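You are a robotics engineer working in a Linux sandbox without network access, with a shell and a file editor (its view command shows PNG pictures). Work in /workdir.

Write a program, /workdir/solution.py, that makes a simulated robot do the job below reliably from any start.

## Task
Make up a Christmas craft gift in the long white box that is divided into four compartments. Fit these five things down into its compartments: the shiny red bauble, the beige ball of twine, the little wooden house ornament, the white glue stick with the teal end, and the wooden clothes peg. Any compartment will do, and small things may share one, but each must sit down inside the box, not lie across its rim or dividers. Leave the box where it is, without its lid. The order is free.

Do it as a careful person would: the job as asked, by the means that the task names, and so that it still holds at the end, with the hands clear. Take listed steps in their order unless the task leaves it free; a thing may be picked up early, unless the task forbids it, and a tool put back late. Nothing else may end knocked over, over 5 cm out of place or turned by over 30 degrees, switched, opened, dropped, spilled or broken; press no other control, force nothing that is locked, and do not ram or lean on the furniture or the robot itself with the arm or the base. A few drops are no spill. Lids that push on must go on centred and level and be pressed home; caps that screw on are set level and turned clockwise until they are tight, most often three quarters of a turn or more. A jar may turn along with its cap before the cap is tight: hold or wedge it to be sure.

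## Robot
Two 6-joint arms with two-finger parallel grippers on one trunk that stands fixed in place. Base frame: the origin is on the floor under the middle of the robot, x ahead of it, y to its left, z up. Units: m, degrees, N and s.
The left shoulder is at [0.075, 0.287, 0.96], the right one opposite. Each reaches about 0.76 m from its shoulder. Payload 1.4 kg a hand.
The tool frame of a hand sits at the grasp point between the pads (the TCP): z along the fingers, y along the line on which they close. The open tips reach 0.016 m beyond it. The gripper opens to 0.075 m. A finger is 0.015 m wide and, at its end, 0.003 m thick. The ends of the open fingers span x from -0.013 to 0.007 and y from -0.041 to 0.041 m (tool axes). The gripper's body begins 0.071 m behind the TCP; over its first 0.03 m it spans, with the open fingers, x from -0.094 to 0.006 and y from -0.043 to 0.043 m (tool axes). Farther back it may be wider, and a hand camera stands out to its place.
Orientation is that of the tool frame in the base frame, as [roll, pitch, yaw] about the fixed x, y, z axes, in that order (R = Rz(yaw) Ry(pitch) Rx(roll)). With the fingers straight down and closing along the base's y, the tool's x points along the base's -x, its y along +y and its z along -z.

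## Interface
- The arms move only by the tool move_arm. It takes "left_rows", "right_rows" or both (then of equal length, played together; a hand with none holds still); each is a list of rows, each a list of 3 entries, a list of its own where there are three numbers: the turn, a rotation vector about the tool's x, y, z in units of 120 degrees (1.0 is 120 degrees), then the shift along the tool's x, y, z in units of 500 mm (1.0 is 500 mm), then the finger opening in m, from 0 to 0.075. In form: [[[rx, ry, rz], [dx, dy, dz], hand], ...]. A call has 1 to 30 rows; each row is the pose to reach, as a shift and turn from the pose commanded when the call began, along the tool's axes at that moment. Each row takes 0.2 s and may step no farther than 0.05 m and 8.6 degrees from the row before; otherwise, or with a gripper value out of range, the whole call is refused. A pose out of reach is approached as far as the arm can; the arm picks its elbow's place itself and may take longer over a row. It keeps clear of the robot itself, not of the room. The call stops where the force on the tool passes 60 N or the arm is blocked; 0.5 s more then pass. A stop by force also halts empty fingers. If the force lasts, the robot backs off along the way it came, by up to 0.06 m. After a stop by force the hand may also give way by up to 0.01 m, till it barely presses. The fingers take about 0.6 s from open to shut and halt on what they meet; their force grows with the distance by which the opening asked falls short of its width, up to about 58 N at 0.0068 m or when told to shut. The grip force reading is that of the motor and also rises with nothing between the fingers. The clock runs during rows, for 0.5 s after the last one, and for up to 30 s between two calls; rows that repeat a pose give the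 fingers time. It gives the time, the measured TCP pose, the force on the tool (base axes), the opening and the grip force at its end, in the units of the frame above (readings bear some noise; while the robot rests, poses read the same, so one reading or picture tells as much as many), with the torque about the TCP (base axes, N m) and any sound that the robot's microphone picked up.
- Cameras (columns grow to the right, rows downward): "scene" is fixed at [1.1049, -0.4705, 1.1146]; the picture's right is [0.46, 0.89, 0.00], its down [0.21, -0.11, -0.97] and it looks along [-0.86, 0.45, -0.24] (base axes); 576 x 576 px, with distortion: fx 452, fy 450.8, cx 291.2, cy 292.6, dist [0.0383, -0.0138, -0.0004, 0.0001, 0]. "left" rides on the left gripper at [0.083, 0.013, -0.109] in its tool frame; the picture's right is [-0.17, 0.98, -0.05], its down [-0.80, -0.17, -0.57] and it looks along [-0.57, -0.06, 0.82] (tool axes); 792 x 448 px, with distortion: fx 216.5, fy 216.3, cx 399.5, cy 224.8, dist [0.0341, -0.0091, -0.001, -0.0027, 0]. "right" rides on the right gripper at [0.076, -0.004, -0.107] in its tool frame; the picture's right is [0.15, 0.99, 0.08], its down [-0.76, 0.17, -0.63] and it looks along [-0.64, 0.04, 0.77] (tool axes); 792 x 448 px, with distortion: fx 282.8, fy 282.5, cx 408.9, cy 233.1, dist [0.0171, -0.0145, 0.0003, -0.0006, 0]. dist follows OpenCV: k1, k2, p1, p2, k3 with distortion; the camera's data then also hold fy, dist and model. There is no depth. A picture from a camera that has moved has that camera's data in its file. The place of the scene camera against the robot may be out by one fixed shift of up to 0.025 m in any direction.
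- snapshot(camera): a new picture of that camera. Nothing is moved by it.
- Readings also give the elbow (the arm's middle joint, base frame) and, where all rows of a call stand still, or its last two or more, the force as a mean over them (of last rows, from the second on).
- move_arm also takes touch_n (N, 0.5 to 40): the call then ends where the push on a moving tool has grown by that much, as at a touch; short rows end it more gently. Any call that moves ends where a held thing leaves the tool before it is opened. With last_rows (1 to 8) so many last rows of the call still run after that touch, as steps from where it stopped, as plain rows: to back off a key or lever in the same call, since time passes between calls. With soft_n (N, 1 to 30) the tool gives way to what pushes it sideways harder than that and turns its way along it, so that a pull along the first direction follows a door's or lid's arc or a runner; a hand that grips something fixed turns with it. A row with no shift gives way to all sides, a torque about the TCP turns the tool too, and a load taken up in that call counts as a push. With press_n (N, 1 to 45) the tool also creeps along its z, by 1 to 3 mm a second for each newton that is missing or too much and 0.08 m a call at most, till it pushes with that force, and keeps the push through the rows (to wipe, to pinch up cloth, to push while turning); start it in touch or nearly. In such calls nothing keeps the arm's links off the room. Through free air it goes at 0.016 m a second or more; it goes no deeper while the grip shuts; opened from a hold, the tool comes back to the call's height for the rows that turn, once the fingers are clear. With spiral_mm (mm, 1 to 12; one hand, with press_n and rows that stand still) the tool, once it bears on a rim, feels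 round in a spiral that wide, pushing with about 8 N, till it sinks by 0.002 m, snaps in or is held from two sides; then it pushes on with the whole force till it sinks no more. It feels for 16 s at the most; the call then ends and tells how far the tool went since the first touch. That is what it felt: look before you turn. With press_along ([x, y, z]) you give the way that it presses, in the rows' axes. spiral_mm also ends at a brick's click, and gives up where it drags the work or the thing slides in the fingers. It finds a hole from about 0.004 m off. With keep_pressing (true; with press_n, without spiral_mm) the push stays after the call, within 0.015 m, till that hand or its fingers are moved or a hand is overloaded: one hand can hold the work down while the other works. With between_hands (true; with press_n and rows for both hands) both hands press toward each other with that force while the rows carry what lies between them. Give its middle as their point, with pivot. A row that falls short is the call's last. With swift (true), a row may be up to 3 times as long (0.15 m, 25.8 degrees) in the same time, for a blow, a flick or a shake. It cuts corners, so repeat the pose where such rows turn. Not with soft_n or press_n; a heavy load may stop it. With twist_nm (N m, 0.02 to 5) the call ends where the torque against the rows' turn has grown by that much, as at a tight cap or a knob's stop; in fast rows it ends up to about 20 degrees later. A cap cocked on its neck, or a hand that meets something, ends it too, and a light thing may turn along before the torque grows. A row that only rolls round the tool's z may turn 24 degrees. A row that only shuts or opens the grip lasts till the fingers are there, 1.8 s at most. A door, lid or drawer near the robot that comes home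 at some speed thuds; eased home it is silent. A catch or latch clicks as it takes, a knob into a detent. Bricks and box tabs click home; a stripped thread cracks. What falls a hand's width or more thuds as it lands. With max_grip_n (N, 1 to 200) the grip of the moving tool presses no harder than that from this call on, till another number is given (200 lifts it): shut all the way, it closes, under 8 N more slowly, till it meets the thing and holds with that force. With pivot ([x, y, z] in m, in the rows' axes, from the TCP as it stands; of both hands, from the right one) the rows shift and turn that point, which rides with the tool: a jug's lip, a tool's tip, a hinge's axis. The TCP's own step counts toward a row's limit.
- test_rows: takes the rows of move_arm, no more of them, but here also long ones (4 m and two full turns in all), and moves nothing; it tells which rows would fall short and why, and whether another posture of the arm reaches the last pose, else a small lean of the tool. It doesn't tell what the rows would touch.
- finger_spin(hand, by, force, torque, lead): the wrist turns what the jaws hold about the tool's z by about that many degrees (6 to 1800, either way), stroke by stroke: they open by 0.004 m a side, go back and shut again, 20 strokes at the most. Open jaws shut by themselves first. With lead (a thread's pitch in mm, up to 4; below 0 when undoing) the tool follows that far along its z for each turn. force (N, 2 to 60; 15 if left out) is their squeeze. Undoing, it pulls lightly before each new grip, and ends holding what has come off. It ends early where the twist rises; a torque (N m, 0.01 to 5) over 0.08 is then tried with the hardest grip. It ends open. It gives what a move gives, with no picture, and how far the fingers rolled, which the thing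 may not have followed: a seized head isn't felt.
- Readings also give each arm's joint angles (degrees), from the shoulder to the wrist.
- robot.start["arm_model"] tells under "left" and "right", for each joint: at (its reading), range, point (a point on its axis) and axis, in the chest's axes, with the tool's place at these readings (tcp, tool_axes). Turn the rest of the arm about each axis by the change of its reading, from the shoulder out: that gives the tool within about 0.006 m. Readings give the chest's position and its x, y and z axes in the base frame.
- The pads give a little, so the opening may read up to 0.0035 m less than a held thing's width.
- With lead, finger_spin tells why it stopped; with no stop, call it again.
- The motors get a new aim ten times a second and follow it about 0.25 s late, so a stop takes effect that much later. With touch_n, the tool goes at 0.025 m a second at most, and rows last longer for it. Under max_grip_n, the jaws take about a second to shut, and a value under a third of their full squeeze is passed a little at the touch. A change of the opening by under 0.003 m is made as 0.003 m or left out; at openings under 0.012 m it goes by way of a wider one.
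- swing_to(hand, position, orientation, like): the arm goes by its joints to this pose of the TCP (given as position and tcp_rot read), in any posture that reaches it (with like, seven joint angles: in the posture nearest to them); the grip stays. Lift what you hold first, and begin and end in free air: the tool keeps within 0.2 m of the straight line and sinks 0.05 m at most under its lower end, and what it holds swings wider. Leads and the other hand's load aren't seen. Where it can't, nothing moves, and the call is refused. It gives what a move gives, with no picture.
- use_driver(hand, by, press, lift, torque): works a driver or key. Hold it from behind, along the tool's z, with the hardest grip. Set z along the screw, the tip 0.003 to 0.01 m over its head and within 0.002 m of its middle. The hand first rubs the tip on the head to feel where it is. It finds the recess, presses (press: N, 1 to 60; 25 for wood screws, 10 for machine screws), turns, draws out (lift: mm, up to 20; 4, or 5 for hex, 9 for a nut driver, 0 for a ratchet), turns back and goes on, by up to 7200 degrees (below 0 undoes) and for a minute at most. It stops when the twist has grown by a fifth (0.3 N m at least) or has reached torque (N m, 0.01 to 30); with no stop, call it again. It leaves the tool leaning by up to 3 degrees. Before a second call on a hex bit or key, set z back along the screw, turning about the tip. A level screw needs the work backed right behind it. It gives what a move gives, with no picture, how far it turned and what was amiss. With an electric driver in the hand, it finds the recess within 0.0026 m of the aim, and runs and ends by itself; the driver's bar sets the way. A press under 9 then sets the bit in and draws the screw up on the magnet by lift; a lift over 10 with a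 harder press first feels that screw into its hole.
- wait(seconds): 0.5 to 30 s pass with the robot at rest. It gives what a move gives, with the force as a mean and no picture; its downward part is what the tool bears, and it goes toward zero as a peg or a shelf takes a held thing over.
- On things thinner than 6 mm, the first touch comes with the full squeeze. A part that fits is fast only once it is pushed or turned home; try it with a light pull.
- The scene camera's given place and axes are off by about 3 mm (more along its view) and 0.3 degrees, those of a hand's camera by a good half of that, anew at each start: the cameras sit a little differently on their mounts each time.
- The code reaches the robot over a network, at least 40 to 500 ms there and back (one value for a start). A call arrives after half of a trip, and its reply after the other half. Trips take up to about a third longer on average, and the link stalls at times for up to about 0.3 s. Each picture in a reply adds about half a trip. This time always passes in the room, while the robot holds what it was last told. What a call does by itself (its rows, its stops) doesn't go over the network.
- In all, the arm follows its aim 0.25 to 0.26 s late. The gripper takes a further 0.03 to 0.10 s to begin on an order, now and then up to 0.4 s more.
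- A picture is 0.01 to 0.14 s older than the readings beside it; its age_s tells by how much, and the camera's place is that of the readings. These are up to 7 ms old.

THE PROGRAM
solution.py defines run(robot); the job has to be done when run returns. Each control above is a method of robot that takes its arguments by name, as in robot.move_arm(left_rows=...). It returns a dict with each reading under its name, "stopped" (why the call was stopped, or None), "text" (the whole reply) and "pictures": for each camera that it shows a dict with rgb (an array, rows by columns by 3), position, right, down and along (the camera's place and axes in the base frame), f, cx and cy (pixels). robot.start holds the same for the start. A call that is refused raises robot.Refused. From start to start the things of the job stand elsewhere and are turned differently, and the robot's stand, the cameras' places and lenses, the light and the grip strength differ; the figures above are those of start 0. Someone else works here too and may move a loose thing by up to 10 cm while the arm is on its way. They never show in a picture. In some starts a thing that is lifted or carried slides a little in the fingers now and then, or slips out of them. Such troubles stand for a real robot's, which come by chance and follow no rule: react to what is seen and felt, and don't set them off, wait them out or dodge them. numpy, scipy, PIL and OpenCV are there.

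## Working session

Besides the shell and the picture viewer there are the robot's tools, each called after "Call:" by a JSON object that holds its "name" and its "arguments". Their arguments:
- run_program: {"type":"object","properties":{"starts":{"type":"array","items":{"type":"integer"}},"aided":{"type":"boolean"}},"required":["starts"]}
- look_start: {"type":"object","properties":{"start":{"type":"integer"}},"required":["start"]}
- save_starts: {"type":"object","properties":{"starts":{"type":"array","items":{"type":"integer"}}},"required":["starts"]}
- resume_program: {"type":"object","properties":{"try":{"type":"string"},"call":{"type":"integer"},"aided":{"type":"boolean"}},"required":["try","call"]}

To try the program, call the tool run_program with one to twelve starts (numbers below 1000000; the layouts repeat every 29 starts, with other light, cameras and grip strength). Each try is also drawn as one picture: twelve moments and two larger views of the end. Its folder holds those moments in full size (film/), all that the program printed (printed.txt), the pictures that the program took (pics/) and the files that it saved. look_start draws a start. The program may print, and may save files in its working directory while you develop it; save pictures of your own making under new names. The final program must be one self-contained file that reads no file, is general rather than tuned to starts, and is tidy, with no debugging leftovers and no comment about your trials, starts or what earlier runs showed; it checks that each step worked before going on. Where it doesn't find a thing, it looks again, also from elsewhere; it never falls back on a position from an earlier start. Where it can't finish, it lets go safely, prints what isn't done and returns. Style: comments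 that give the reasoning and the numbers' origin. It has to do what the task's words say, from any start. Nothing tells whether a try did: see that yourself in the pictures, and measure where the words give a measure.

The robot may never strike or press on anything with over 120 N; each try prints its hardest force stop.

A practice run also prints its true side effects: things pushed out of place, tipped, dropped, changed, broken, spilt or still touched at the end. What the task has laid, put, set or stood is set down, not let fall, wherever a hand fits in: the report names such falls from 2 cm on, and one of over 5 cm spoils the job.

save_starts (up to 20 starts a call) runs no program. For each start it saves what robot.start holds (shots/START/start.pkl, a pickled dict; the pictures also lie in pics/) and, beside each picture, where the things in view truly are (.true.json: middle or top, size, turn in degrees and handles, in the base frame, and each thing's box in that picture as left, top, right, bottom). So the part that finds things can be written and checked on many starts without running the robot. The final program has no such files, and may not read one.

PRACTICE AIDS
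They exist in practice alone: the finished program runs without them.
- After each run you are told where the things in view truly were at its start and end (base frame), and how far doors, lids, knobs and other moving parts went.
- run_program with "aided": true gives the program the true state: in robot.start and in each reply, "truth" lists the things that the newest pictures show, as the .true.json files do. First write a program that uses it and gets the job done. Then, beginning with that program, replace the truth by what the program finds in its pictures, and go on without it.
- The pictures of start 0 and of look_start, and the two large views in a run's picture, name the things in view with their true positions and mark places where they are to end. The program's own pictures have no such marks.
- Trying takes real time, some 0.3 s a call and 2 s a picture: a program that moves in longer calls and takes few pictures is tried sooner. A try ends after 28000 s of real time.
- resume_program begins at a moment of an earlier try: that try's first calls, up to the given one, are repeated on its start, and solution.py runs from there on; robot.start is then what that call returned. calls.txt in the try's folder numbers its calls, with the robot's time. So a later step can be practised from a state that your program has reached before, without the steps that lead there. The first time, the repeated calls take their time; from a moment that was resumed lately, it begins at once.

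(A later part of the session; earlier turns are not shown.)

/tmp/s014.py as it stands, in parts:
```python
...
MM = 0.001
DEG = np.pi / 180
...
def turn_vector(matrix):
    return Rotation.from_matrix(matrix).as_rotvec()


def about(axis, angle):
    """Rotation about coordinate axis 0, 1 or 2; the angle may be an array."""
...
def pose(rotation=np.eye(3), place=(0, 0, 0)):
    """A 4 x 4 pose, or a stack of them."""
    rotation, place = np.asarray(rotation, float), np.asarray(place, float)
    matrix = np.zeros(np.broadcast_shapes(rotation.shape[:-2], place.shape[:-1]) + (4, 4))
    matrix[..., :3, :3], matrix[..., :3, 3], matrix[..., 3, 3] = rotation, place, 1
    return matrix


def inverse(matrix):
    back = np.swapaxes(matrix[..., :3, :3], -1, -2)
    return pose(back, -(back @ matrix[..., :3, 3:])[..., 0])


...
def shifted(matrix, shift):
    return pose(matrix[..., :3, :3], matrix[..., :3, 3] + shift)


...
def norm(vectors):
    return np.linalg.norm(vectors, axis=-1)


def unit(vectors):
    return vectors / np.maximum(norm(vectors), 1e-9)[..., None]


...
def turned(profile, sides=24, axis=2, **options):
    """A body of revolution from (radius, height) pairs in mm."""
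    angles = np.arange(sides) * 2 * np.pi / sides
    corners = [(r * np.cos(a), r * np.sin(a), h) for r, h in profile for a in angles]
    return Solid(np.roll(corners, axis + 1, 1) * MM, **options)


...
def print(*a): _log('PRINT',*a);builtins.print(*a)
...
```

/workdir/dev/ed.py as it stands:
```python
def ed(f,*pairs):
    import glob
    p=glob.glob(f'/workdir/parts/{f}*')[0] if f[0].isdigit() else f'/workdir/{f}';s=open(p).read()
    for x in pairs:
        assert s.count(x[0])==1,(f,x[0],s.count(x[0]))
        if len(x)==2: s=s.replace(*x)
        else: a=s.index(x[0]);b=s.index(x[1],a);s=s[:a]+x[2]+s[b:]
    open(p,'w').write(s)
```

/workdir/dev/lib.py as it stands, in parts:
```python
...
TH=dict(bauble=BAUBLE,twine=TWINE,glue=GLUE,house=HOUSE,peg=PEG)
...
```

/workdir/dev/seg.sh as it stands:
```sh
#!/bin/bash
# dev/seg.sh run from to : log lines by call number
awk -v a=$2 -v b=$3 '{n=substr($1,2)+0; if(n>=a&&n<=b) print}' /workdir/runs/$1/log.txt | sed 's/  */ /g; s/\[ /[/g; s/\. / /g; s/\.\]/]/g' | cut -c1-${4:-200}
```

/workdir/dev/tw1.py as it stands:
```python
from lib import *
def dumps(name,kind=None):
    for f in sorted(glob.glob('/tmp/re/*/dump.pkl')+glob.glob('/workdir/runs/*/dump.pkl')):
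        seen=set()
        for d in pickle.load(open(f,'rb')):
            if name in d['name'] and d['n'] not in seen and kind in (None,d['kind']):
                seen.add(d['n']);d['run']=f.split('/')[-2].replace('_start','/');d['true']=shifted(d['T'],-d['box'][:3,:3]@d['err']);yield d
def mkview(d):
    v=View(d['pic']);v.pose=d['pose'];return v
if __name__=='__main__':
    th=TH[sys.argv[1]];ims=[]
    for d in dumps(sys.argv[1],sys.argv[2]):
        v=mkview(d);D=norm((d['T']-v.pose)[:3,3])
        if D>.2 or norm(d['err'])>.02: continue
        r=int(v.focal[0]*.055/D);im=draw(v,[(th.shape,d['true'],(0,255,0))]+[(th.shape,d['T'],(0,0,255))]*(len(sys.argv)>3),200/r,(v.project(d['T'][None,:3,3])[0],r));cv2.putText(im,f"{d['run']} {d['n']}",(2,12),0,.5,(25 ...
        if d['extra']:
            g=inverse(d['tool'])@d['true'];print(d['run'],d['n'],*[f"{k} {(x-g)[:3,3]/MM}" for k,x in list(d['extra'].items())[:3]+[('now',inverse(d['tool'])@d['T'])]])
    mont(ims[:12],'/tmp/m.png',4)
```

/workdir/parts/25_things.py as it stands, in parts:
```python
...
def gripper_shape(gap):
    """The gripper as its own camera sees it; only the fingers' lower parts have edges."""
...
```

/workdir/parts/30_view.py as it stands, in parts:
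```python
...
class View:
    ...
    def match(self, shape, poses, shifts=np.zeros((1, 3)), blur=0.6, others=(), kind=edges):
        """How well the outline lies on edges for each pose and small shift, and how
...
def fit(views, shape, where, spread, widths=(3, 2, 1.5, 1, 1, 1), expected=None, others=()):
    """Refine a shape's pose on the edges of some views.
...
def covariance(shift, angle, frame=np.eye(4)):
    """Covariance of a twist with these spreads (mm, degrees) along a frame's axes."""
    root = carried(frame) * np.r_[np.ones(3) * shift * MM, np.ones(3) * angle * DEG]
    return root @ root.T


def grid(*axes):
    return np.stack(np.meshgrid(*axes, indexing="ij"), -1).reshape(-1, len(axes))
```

```bash
cd /workdir/dev; python - <<'E'
from ed import ed
ed('25',("""    body=[turned([(25, -29.5)""","    bulk=[(x, y, z, 12)","""    body=[turned([*TWINE_HALF, *TWINE_HALF * (1, -1)], sides=20),
          turned([(5.7, 30.3), (5.7, 30.4)], sides=12)],
"""),("PEG_HALF = np","TWINE_HALF = np.array([(32.5, 0), (31.9, 15), (30, 24.5), (25.2, 30.2)])\nPEG_HALF = np"))
E
python tw1.py bauble held 1; cp /tmp/m.png /tmp/m1.png; python tw1.py house held 1;  cp /tmp/m.png /tmp/m2.png;python tw1.py glue held; python tw1.py peg held 1
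```

```text
014/10 114 plan [ 1.04 -0.12  5.1 ] actual [-1.35 -2.12  3.06] first [-2.08 -0.66  5.11] now [-3.07 -0.26  5.83]
014/10 119 plan [ 0.47 -0.65  5.29] actual [-1.91 -2.65  3.25] first [-2.64 -1.19  5.31] now [-2.76 -0.65  4.21]
014/12 114 plan [ 9.31 -1.88 -0.5 ] actual [ 9.44 -1.77 -3.11] first [ 1.   -1.58 -3.69] now [ 1.96 -1.68 -6.24]
014/12 119 plan [ 9.83 -1.8  -1.08] actual [ 9.96 -1.69 -3.69] first [ 1.52 -1.5  -4.27] now [ 2.45 -1.7  -6.67]
014/13 123 plan [-1.31  0.8   0.97] actual [0.2 1.3 0.9] first [-0.77  0.98  2.07] now [-1.09  0.9   1.91]
014/25 109 plan [ 0.71 -0.01  5.91] actual [-1.62 -1.33  3.14] first [-1.21  0.08  1.71] now [-1.1   0.18  0.58]
014/5 125 plan [-2.4  -0.28  4.16] actual [-2.08  0.4   4.18] first [-3.1  -0.36  4.74] now [-6.22  0.3  12.48]
014/5 128 plan [-2.66 -0.54  3.42] actual [-2.33  0.13  3.44] first [-3.36 -0.63  4.01] now [-8.29  0.45 13.56]
014/8 124 plan [ 0.21 -1.45  1.38] actual [0.24 0.03 0.5 ] first [-1.   -1.33  2.48] now [-2.71 -1.7   2.3 ]
014/10 200 plan [3.19 3.78 4.58] actual [2.02 3.57 2.84] first [1.64 4.61 3.67] now [0.59 4.59 0.57]
014/12 286 plan [ 0.01 -0.32  5.84] actual [-2.19 -0.36  3.07] first [-2.53 -0.78  4.59] now [-2.26 -0.72  4.  ]
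014/13 215 plan [-0.48  3.    5.43] actual [-6.08  4.08  1.38] first [-0.89  3.19  3.71] now [-3.88  2.89  5.67]
014/25 228 plan [-1.63  2.17  1.42] actual [-1.25  1.33 -0.28] first [-0.75  2.85  1.27] now [-0.78  2.99  0.99]
014/5 208 plan [-3.58  2.82  3.84] actual [-4.11  1.9   1.87] first [-0.61  3.68  0.92] now [-0.32  3.7   0.91]
014/8 244 plan [-2.9  -3.02  5.88] actual [-4.51 -3.24  4.33] first [-1.94 -4.19  4.08] now [-3.07 -3.79  2.7 ]
014/8 249 plan [-3.19 -3.16  5.81] actual [-4.8  -3.38  4.27] first [-2.23 -4.33  4.01] now [-3.12 -3.63  2.32]
014/8 251 plan [-3.03 -2.64  6.33] actual [-4.63 -2.86  4.79] first [-2.06 -3.81  4.53] now [-3.   -3.04  2.8 ]
014/10 75 plan [ 0.35 -1.14  2.65] actual [ 0.2  -1.18  1.04] first [-0.04 -1.19  0.61] now [ 0.16 -1.19  0.32]
014/12 69 plan [3.38 1.14 0.86] actual [2.09 0.45 0.26] first [ 1.99  1.08 -0.7 ] now [ 2.18  1.03 -0.94]
014/13 81 plan [-0.19  0.62 -5.18] actual [ 0.63  2.09 -1.94] first [ 0.72  0.8  -2.55] now [ 1.96  0.52 -1.32]
014/25 71 plan [2.02 0.41 2.92] actual [0.77 1.55 1.2 ] first [-0.73  0.52  1.01] now [-0.5   0.45  0.67]
014/5 70 plan [2.85 0.05 3.44] actual [1.19 0.99 0.78] first [0.75 0.17 0.29] now [ 1.   -0.01 -0.13]
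014/8 79 plan [ 2.77  0.98 -0.49] actual [ 2.43  0.57 -1.38] first [ 1.95  0.96 -2.13] now [ 2.07  0.96 -1.31]
014/10 40 plan [-0.92 -0.17  0.77] actual [-0.75  2.2  -1.47] first [-6.86 -0.49  1.  ] now [-1.91 -0.25  1.2 ]
014/12 35 plan [ 2.2  -0.21  2.34] actual [ 0.67 -1.12  0.65] first [-3.26 -0.7   2.48] now [-3.49 -0.69  2.54]
014/13 35 plan [5.06 0.47 0.82] actual [ 1.97 -0.17 -0.75] first [1.36 0.27 0.97] now [0.47 0.16 0.91]
014/25 34 plan [ 0.73 -0.    2.63] actual [-0.1   0.12  1.15] first [-2.08  0.36  2.57] now [-1.95  0.94  2.63]
014/5 35 plan [1.21 0.8  2.83] actual [-0.88  1.05  0.6 ] first [-4.55  0.46  3.96] now [-1.03  0.24  4.02]
014/8 33 plan [ 2.72  0.1  -1.71] actual [ 2.31  0.77 -3.9 ] first [ 7.83  1.15 -2.85] now [ 8.42  0.98 -2.87]
014/8 37 plan [ 3.91  1.6  -2.45] actual [ 3.5   2.27 -4.63] first [ 9.02  2.65 -3.59] now [ 9.06  2.42 -3.64]
```

View /tmp/m1.png

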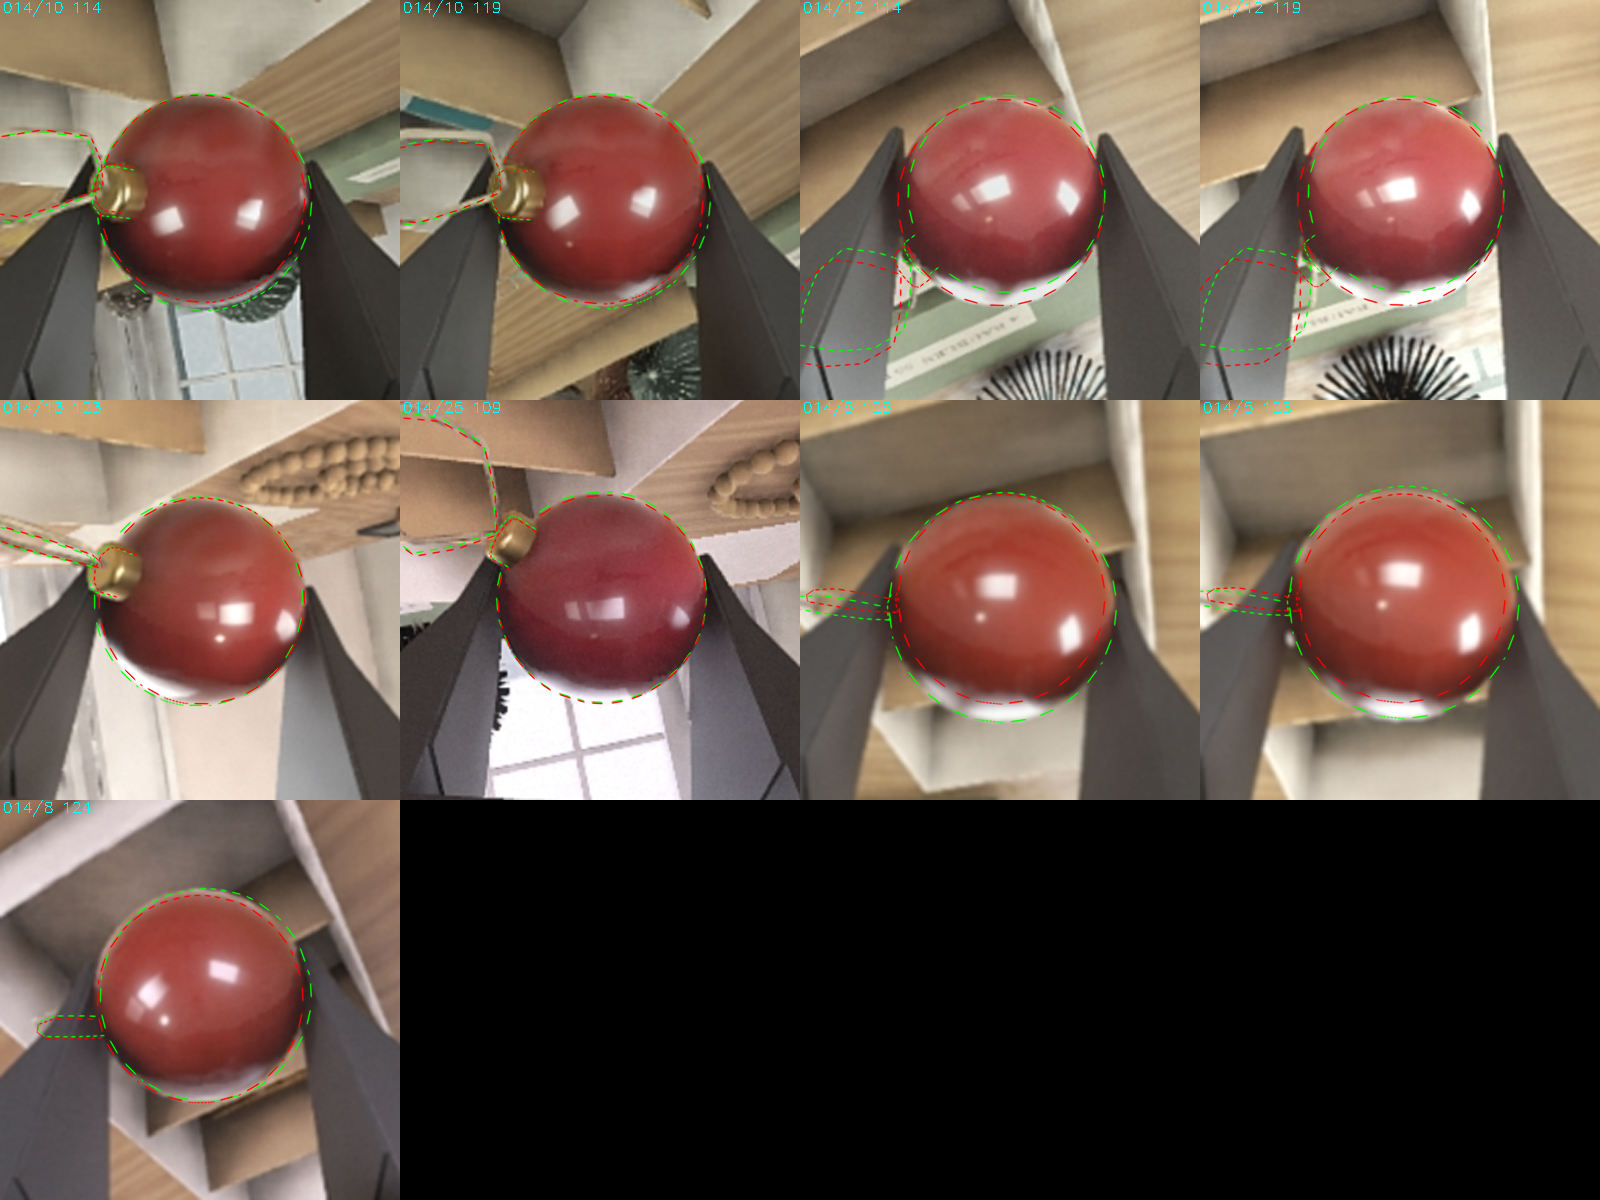

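View /tmp/m2.png

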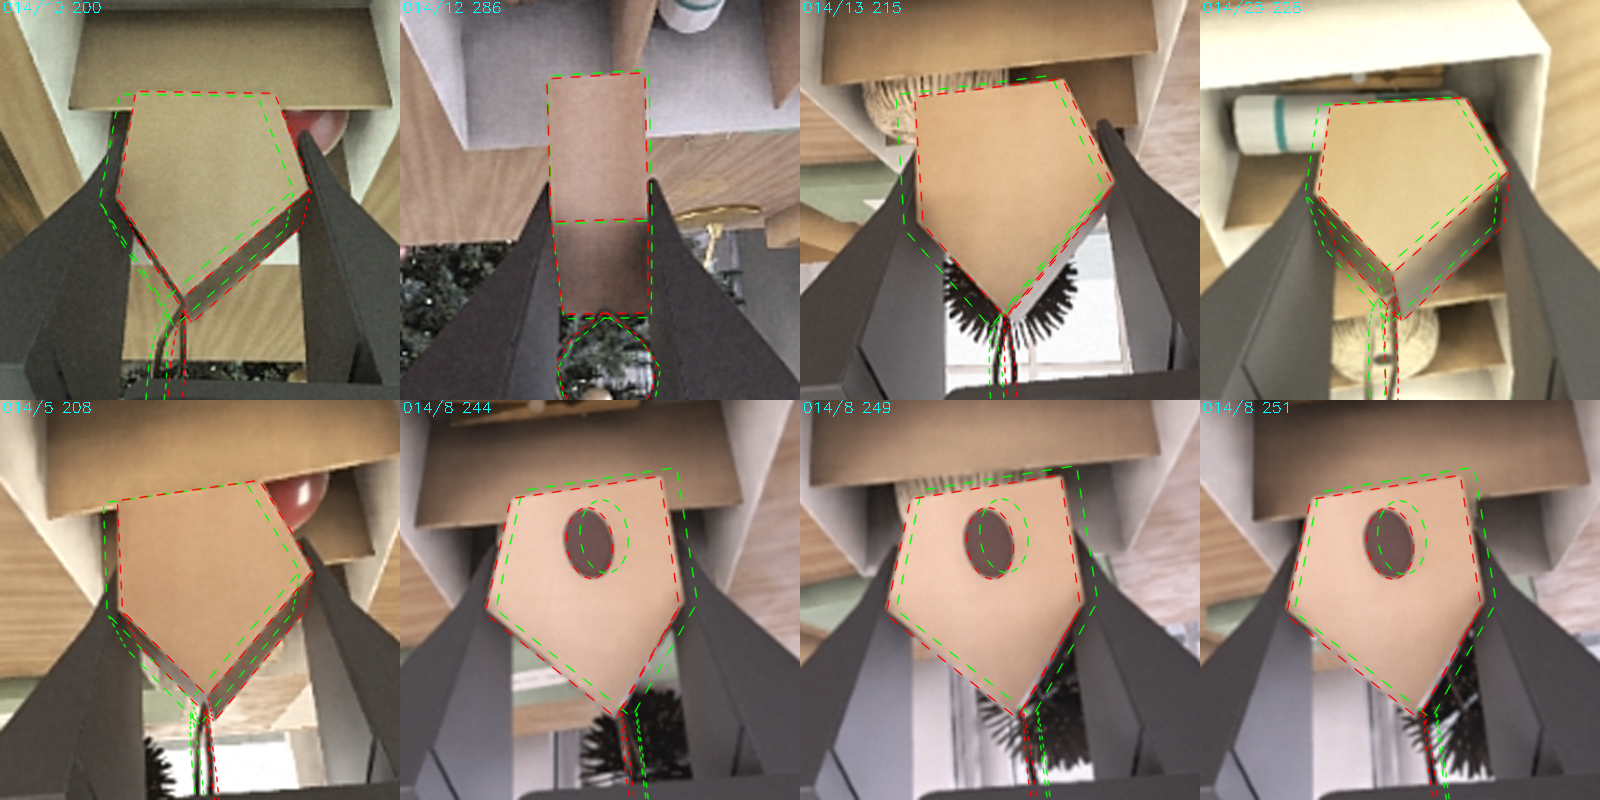

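View /tmp/m.png

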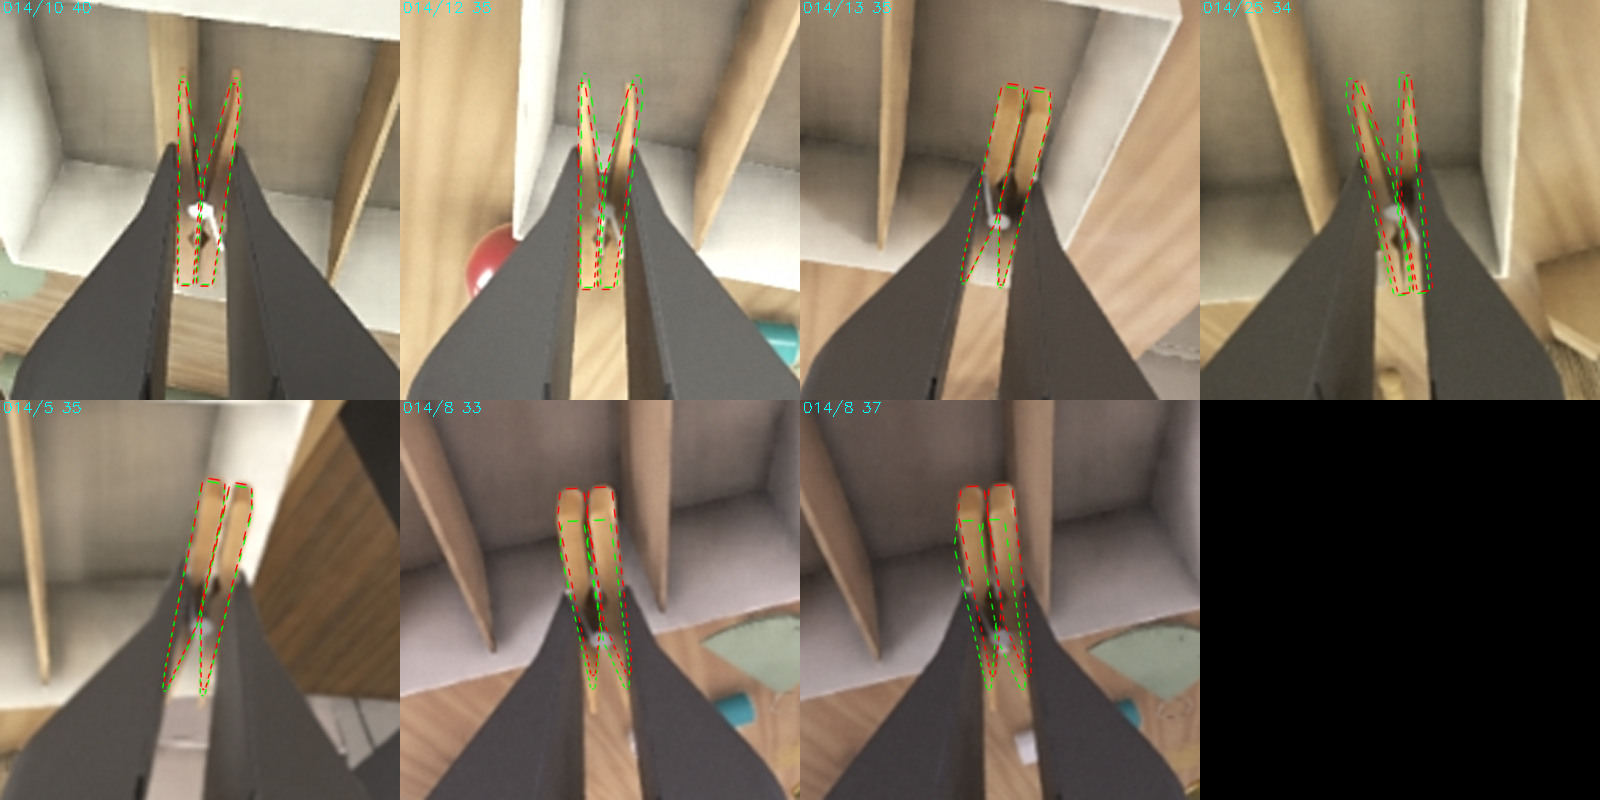

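```bash
cd /workdir/dev; cat > tw3.py <<'E'
from tw1 import *
def in_hand2(view, thing, grasp, deep, blank):
    fingers=[] if blank else [(gripper_shape(view.gap), pose())]
    ray = unit((grasp - view.pose)[:3, 3] * (1, 0, 1))
    axes = np.array([np.cross((0, 1, 0), ray), (0, 1, 0), ray])
    angles = np.arange(-30, 31, 5) * DEG
    shifts = grid(np.arange(-15, 16, 1.5), (-1.5, 0, 1.5), [0]) @ axes * MM
    poses = pose(about(1, angles) @ grasp[:3, :3], grasp[:3, 3])
    edges, seen = view.match(thing.body, poses, shifts, 1.5, fingers)
    score = edges / (seen + 0.1) * (1 - 0.3 * abs(angles)[:, None] - 10 * norm(shifts))
    k, j = np.unravel_index(score.argmax(), score.shape)
    start = shifted(poses[k], shifts[j])
    spread = covariance(np.array([4, 1, deep]), np.array([2, 6, 2]), pose((axes @ grasp[:3, :3]).T))
    fits = [fit([view], thing.body, first, spread, expected=grasp,others=fingers)[0] for first in (grasp, start)]
    edges, seen = view.match(thing.body, np.array(fits), blur=0.8,others=fingers)
    score = np.ravel(edges / (seen + 0.1)) / thing.outline
    return fits[score.argmax()] if score.max() > 0.4 else grasp,axes
np.set_printoptions(formatter={'float':lambda x:f'{x:3.0f}'})
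for nm in 'twine','bauble','house','glue':
  for d in dumps(nm,'held'):
    th=TH[nm];g=inverse(d['tool'])@d['true'];g0=d['extra']['plan'];g0=shifted(g0,(d['extra']['actual']-g0)[:3,3]*(1,0,1));o=[]
    for blank in 1,0:
        v=mkview(d);v.pose=inverse(d['tool'])@v.pose;v.gap=d['gap']
        if blank:v.blank(gripper_shape(v.gap),pose())
        for deep in 4,1,.5:
            r,ax=in_hand2(v,th,g0,deep,blank);o.append(np.r_[(ax@(r-g)[:3,3]/MM)[::2],turn_vector(r[:3,:3]@g0[:3,:3].T)[1]/DEG])
    print(nm,f"{d['run']:7}",(ax@(g0-g)[:3,3]/MM)[::2],*o)
E
python tw3.py
```

```text
twine 014/10  [ -0  -2] [  1   0   1] [  1   0   1] [  1  -0   1] [  1   0   1] [  1   0   1] [  1  -0   1]
twine 014/12  [ -1  -3] [  0  -2   0] [  0  -2   0] [  0  -2   1] [  0  -1  -0] [  0  -1  -0] [  0  -2  -0]
twine 014/12  [ -1  -2] [  0  -2   0] [  0  -2   0] [  0  -2   0] [  0  -1  -0] [  0  -1  -0] [  0  -1  -0]
twine 014/12  [ -2  -3] [ -0  -1  -1] [ -0  -2  -0] [ -0  -2  -0] [ -0  -1  -1] [ -0  -1  -1] [ -0  -2   6]
twine 014/13  [ -1  -3] [ -0  -0   1] [ -0  -1   1] [ -1  -2   2] [ -0  -0   0] [ -0  -0   0] [ -0  -1   1]
twine 014/25  [ -1  -2] [ -1  -4   3] [ -1  -4   3] [ -1  -3   2] [ -1  -2   1] [ -1  -2   1] [ -1  -2   1]
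twine 014/5   [ -1  -2] [  0   0   1] [  0   0   1] [  0  -0   1] [  0   0   1] [  0   0   1] [  0  -0   1]
twine 014/8   [ -3  -2] [ -0  -2   1] [ -0  -2   1] [ -0  -2   1] [ -0  -1   1] [ -0  -2   1] [ -0  -2   1]
twine 014/8   [ -2  -2] [  1  -1   1] [  1  -1   1] [  1  -2   1] [  1  -1   1] [  1  -1   1] [  1  -2   1]
twine 014/8   [ -2  -2] [  1  -1   1] [  1  -1   1] [  1  -1   1] [  1  -1   1] [  1  -1   1] [  1  -1   1]
twine 014/8   [ -2  -1] [  0  -0   1] [  0  -0   1] [  0  -1   1] [  0  -0   1] [  0  -0   1] [  0  -1   1]
bauble 014/10  [  1   3] [  1   6   7] [  0   3  -3] [  0   3  -4] [  1   6   3] [  0   4   2] [  1   4  -4]
bauble 014/10  [  0   4] [  0   5  -4] [  0   5  -5] [  0   4  -6] [  0   5  -3] [  0   5  -5] [  0   4  -5]
bauble 014/12  [  6  -8] [ -2  -7  -2] [ -2  -7  -1] [ -2  -7   3] [ -2  -6   1] [ -2  -5  -2] [ -2  -7   5]
bauble 014/12  [  6  -9] [ -2  -8   4] [ -2  -8   0] [ -2  -8   3] [ -2  -6   3] [ -2  -7  -1] [ -2  -7   1]
bauble 014/13  [  1   1] [  0   2  -4] [  0   2  -7] [  0   2  -7] [  0   2   7] [  0   2   8] [  0   1  -2]
bauble 014/25  [  1   4] [  1   6   0] [  1   5   2] [ -0   3   5] [ -0   1  -4] [ -0   1  -6] [ -0   1  -6]
bauble 014/5   [  1   5] [ -0   3   1] [ -0   3   2] [ -0   4   1] [ -0   3   2] [ -0   3   2] [ -0   4   1]
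bauble 014/5   [  0   4] [ -1   4   2] [ -1   4  -1] [ -1   4   2] [ -1   4  -2] [ -1   4  -3] [ -1   4  -3]
bauble 014/8   [  0   0] [ -1   3  -1] [ -1   3  -1] [ -0   1  -4] [ -1   3   4] [ -1   2  -1] [ -0   1   1]
house 014/10  [  3   1] [  1   0   3] [  1   0   3] [  1   1   3] [  1   0   3] [  1   0   3] [  1   0   3]
house 014/12  [ -0   4] [  0   4   0] [  0   4   0] [  0   4   1] [  0   4   1] [  0   4   1] [  0   4   1]
house 014/13  [ -4   5] [  1   7  11] [  1   7   9] [ -0   4   2] [  1   5   8] [  1   5   7] [ -0   3   1]
house 014/25  [ -1   1] [  0   1   1] [  0   1   1] [  0   1   1] [ -0   1   1] [ -0   1   1] [ -0   1   1]
house 014/5   [ -2   4] [  0   1   0] [  0   2   1] [  0   3   2] [  0   1   1] [  0   2   1] [  0   3   1]
house 014/8   [ -1   6] [ -1   4  10] [ -1   5  13] [ -0   6  14] [ -1   3   9] [ -1   4  10] [ -0   5  13]
house 014/8   [ -1   6] [ -1   3  10] [ -1   5  13] [ -1   5  15] [ -1   3   9] [ -1   4  10] [ -1   5  14]
house 014/8   [ -1   7] [ -1   3   9] [ -0   5  13] [ -0   6  14] [ -1   3   8] [ -1   4   9] [ -0   5  12]
glue 014/10  [  1   1] [  0   0   1] [  0   1   1] [  0   1   1] [  0   0   1] [  0   0   1] [  0   1   1]
glue 014/12  [  2  -1] [  1  -2   1] [  1  -2   0] [  1  -1   0] [  1  -1   0] [  1  -1   0] [  1  -1  -0]
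glue 014/13  [ -1  -2] [  1  -2   5] [  1  -2   5] [  1  -2   5] [  1  -1   5] [  1  -1   5] [  1  -2   5]
glue 014/25  [  1   0] [ -0   1   0] [ -0   1   0] [ -0   1   0] [ -0   1   0] [ -0   1   0] [ -0   1   0]
glue 014/5   [  1  -0] [  1  -1   1] [  1  -0   1] [  1  -0   1] [  1  -0   1] [  1  -0   1] [  1  -0   1]
glue 014/8   [  1  -3] [  1  -2   1] [  1  -2   1] [  1  -2   1] [  1  -2   1] [  1  -2   1] [  1  -2   1]
```

```bash
cd /workdir; dev/seg.sh 014_start9 38 48 170; for s in 5 8 10 12 13 14 25 9; do echo $s; grep -E "  lower \(\) |  grip " runs/014_start$s/log.txt | sed -E 's/^\[[0-9]+ [0-9]+s\] +//; s/ at .*//; s/ +/ /g; s/lower \(\) miss/\n  /' | tr '\n' '|' | sed 's/|  /\n/g' | cut -c1-150; echo; done
```

```text
[38 112s] pic 38 right tilt 4 cant 0 lean 4
[38 112s] box in pic 38 True 0.46 seen 0.26 [505.6 -52.9 762.4] 83.4
[38 112s] find clothes peg [38] (0.02,) -> 1.11 [-36.4 147.9 4 ] rpy[0 0 66] 0s
[38 112s] find clothes peg [31, 38] (0.02,) -> 0.58 [-36.4 147.9 4 ] rpy[0 0 66] 1s
[38 112s] revise 0s R1 risk 0.7 pick tilt 4 cant 0 lean 4 sk[-0 -0] grasp [-3.6 -0 13.6] place tilt 10 cant 10 lean 1 spot [-23.6 16.8 10.3] rpy[10 2 -88] room 7 2
[39 114s] mv r at [-41.2 145.1 35.2] err [-2.9 1.2 -2.8] F [-1.9, -1.2, -0.6] gap 33.1 trim [0.7 0.6 0.6] j3 107
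[39 114s] lower (0.022,) miss [1.6 2.8 3 ]
[40 115s] mv r at [-35.8 142.3 41.8] err [2.4 -1.6 3.8] F [-0.6, -0.2, -0.9] gap 33.1 trim [1.3 1.7 2.4] j3 105
[41 116s] mv r at [-37.5 144.5 40.8] err [0.8 0.7 2.8] F [4.6, 3.2, -1.6] gap 33.1 trim [0.6 0.9 2.4] j3 106
[42 117s] mv r at [-37 145.3 35.9] err [0.7 1 2.9] F [-0.8, -0.7, 1.2] gap 33.1 trim [0.8 0.5 2.4] j3 107
[43 118s] mv r at [-35.4 143.7 26.3] err [2.6 -0.3 1.2] F [2.5, 1.6, 1.1] gap 33.1 trim [1.2 0.2 0.7] j3 107
[44 118s] mv r at [-36.2 144.7 20.4] err [2.1 0.8 3.1] F [3.8, 3.0, 2.5] gap 33.1 trim [0.9 -0.8 -0 ] j3 108
[45 119s] mv r at [-37 143.9 19.9] err [1.2 0 2.6] F [1.7, 3.7, 5.5] gap 33.1 trim [1.2 -1.7 -1.9] j3 108
[46 120s] mv r at [-37 144 19.7] err [1.2 0.1 2.4] F [1.4, 2.2, 6.1] gap 33.1 trim [1.1 -2.2 -3.5] j3 108
[47 121s] mv r at [-35.5 144.3 23.3] err [1.5 0.4 3.5] F [-1.7, -2.9, -1.4] gap 33.1 trim [0.8 0.5 2.4] j3 107
[47 121s] lower () miss [0.1 -2.7 -5.9]
[47 121s] PRINT The clothes peg: the fingers did not get down beside it.
[48 122s] mv r at [-34.6 144.1 69.9] err [0.7 -0.1 1.6] F [0.6, 0.6, -2.5] gap 33.1 trim [0.8 0.5 2.4] j3 103
5

 [0.8 0.1 0.6]|grip 0.0 gap 10.9 24.1|
 [-0.1 -0.4 -1.2]|grip 18.9 gap 19.1 0.1|grip 15.8 gap 16.0 0.0|
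 [ 0.6 -0.7 0.6]|grip 0.0 gap 24.2 16.8|
 [-0. -0.4 -0.3]|grip 32.2 gap 31.6 0.1|grip 28.3 gap 28.9 0.0|
 [ 0.4 0.3 -0.3]|grip 0.0 gap 53.8 16.9|
 [-0.7 -0.4 0.1]|grip 61.8 gap 62.0 0.1|grip 58.7 gap 58.9 0.1|
 [-0.5 -0.4 -1.4]|grip 0.0 gap 60.8 32.2|
 [-2.8 -1.4 -3.3]|grip 68.8 gap 68.6 0.1|grip 65.3 gap 64.7 0.1|
 [ 0.4 0.1 -0.9]|grip 0.0 gap 47.6 16.5|
 [-0.2 -0.2 -0.8]|grip 55.6 gap 55.8 0.1|grip 52.5 gap 52.6 0.0|

8

 [-0.1 0.2 -0.4]|grip 0.0 gap 12.2 17.5|
 [ 0.2 1.7 -1.9]|grip 20.2 gap 20.2 0.1|grip 16.9 gap 17.3 0.1|
 [ 0.1 -0.8 0.3]|grip 0.0 gap 24.1 15.9|
 [2.3 1.2 6.9]|grip 32.1 gap 27.0 0.1|
 [-0.4 0.9 -1. ]|grip 0.0 gap 54.0 16.1|
 [-0.4 0.4 -0.4]|grip 62.0 gap 61.9 0.0|grip 58.6 gap 59.0 0.1|
 [ 0.5 -0.1 0.1]|grip 0.0 gap 60.5 31.8|
 [ -2.7 3. -54.2]|
 [-0.2 -0.8 -1.2]|grip 68.5 gap 68.4 0.1|grip 65.1 gap 65.5 0.1|
 [ 0.3 0.8 -0.4]|grip 0.0 gap 47.5 16.0|
 [-0.1 -0.3 1.3]|grip 55.2 gap 55.1 0.1|grip 51.8 gap 52.2 0.0|

10

 [0.3 0.2 0.4]|grip 0.0 gap 12.4 17.2|
 [-0.3 0.1 -0.9]|grip 20.4 gap 20.3 0.1|grip 17.0 gap 17.5 0.1|
 [-0.2 0.4 -0.1]|grip 0.0 gap 24.3 16.0|
 [ 0.2 0.4 -0.6]|grip 32.3 gap 32.2 0.1|grip 28.9 gap 29.3 0.1|
 [ 0.1 -0.9 1.4]|grip 0.0 gap 54.0 15.9|
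 [ 0.2 -0.2 0.1]|grip 62.0 gap 61.7 0.1|grip 58.4 gap 58.9 0.1|
 [ 0.2 -0.1 -0.1]|grip 0.0 gap 60.7 30.2|
 [ 1.4 -0.2 -5.2]|grip 68.7 gap 68.8 0.0|grip 65.5 gap 65.7 0.1|
 [-0.9 -0. -0.3]|grip 0.0 gap 47.9 16.1|
 [ 0.5 -0.7 0.9]|grip 55.2 gap 55.3 0.1|grip 52.0 gap 52.2 0.1|

12

 [-0.2 -0.2 -0.3]|grip 0.0 gap 10.9 20.7|
 [-0.7 0.2 -0.2]|grip 18.9 gap 18.7 0.1|grip 15.4 gap 15.6 0.1|
 [ 1. -0.6 0.3]|grip 0.0 gap 24.1 17.3|
 [-0.4 0.3 -1.1]|grip 32.1 gap 32.0 0.1|grip 28.7 gap 28.9 0.5|
 [-0.4 -0.1 -0.5]|grip 0.0 gap 54.1 16.4|
 [-5.5 -2.5 -0.6]|grip 62.1 gap 62.2 0.3|grip 58.9 gap 59.2 0.1|
 [0.3 0.4 0.5]|grip 0.0 gap 60.9 30.3|
 [ 0. -0.2 -50.5]|
 [ -1.8 -0.7 -62.3]|
 [ -2.1 0.8 -56.1]|
 [ 0.1 0.2 -1.1]|grip 68.9 gap 69.0 0.0|grip 65.7 gap 66.0 0.1|
 [-0.3 0. -0.8]|grip 0.0 gap 22.4 20.0|
 [ 0. 0.2 -0.5]|grip 30.4 gap 30.3 0.1|grip 27.0 gap 27.5 0.0|

13

 [1. 0.2 0.6]|grip 0.0 gap 10.9 26.0|
 [0.5 0.7 0.1]|grip 18.9 gap 19.1 0.0|grip 15.8 gap 16.0 0.1|
 [ 0.4 1.2 -2.6]|grip 0.0 gap 24.2 17.2|
 [ 0.4 0.4 -0.7]|grip 31.8 gap 31.6 0.2|grip 28.3 gap 28.9 0.7|
 [-0.7 -1.1 -1.2]|grip 0.0 gap 53.8 18.0|
 [ 1. -0.9 1.6]|grip 61.8 gap 62.0 0.0|grip 58.7 gap 59.3 0.5|
 [-0.7 1.2 -1.1]|grip 0.0 gap 60.8 35.0|
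 [-0.5 0.3 0.9]|grip 68.8 gap 69.0 0.0|grip 65.7 gap 65.9 0.1|
 [-0.3 -0.2 -1.3]|grip 0.0 gap 47.2 16.6|
 [-2.2 2.1 0.3]|grip 55.2 gap 55.4 0.0|grip 52.1 gap 52.3 0.0|

14

 [0.7 0.9 0.4]|grip 0.0 gap 12.0 20.6|
 [-0.8 -0.4 -1. ]|grip 20.0 gap 20.0 0.1|grip 16.7 gap 16.8 0.1|
 [ 0.2 0.3 -0.4]|grip 0.0 gap 24.0 18.2|
 [ 1.8 -0.3 0.8]|grip 32.0 gap 32.0 0.2|grip 28.7 gap 29.2 0.0|
 [ 0.5 -0.9 -0.4]|grip 0.0 gap 53.6 16.7|
 [ 0.3 0.5 -4. ]|grip 61.6 gap 61.6 0.0|grip 58.3 gap 58.8 0.0|
 [-0.3 0.7 0.2]|grip 0.0 gap 61.2 34.8|
 [ 0.6 -0. -2.3]|grip 69.2 gap 69.2 0.0|grip 65.9 gap 66.0 0.1|
 [ 0.8 0.2 -0.5]|grip 0.0 gap 47.6 17.1|
 [ 1.7 -1.5 2. ]|grip 55.6 gap 55.6 0.1|grip 52.3 gap 52.8 0.0|

25

 [ 1.7 -2.1 1.6]|grip 0.0 gap 10.9 24.2|
 [-0. -0.3 -0.4]|grip 18.9 gap 19.1 0.2|grip 15.8 gap 16.0 0.1|
 [1. 1.4 0.5]|grip 0.0 gap 24.2 17.0|
 [1.2 0.2 0.2]|grip 32.2 gap 30.0 0.1|grip 26.7 gap 27.3 0.1|
 [-0.3 0.2 -0.8]|grip 0.0 gap 53.8 16.5|
 [ 0.3 -0.5 0.2]|grip 61.8 gap 62.0 0.1|grip 58.7 gap 58.9 0.2|
 [-0.2 0.1 0.1]|grip 0.0 gap 60.5 35.1|
 [ 0.3 -0.1 -0.4]|grip 68.5 gap 68.6 0.2|grip 65.3 gap 65.5 0.0|
 [-0.6 -0.3 -0. ]|grip 0.0 gap 47.6 16.8|
 [ -0.6 -0.3 -14.2]|grip 55.6 gap 55.8 0.0|grip 52.5 gap 52.6 0.1|

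9

 [ 0.1 -2.7 -5.9]|
 [ 0.4 -0.2 0.9]|grip 0.0 gap 11.9 16.3|
 [ 0.6 1.6 -4.9]|grip 20.2 gap 20.2 0.0|grip 16.9 gap 17.3 0.0|
 [-0.2 0.2 -0.6]|grip 0.0 gap 24.1 16.5|
 [-0.8 0.1 -2.7]|grip 32.1 gap 32.0 0.0|grip 28.7 gap 29.2 0.1|
 [2.8 2.6 1.3]|grip 0.0 gap 54.0 17.8|
 [ 0.4 -1. -0.3]|grip 62.0 gap 61.9 0.1|grip 58.6 gap 59.0 0.1|
 [ 0.5 -0.3 0.1]|grip 0.0 gap 60.8 35.2|
 [-0.1 0.1 -0.8]|grip 69.2 gap 69.1 0.0|grip 65.8 gap 66.2 0.2|
```

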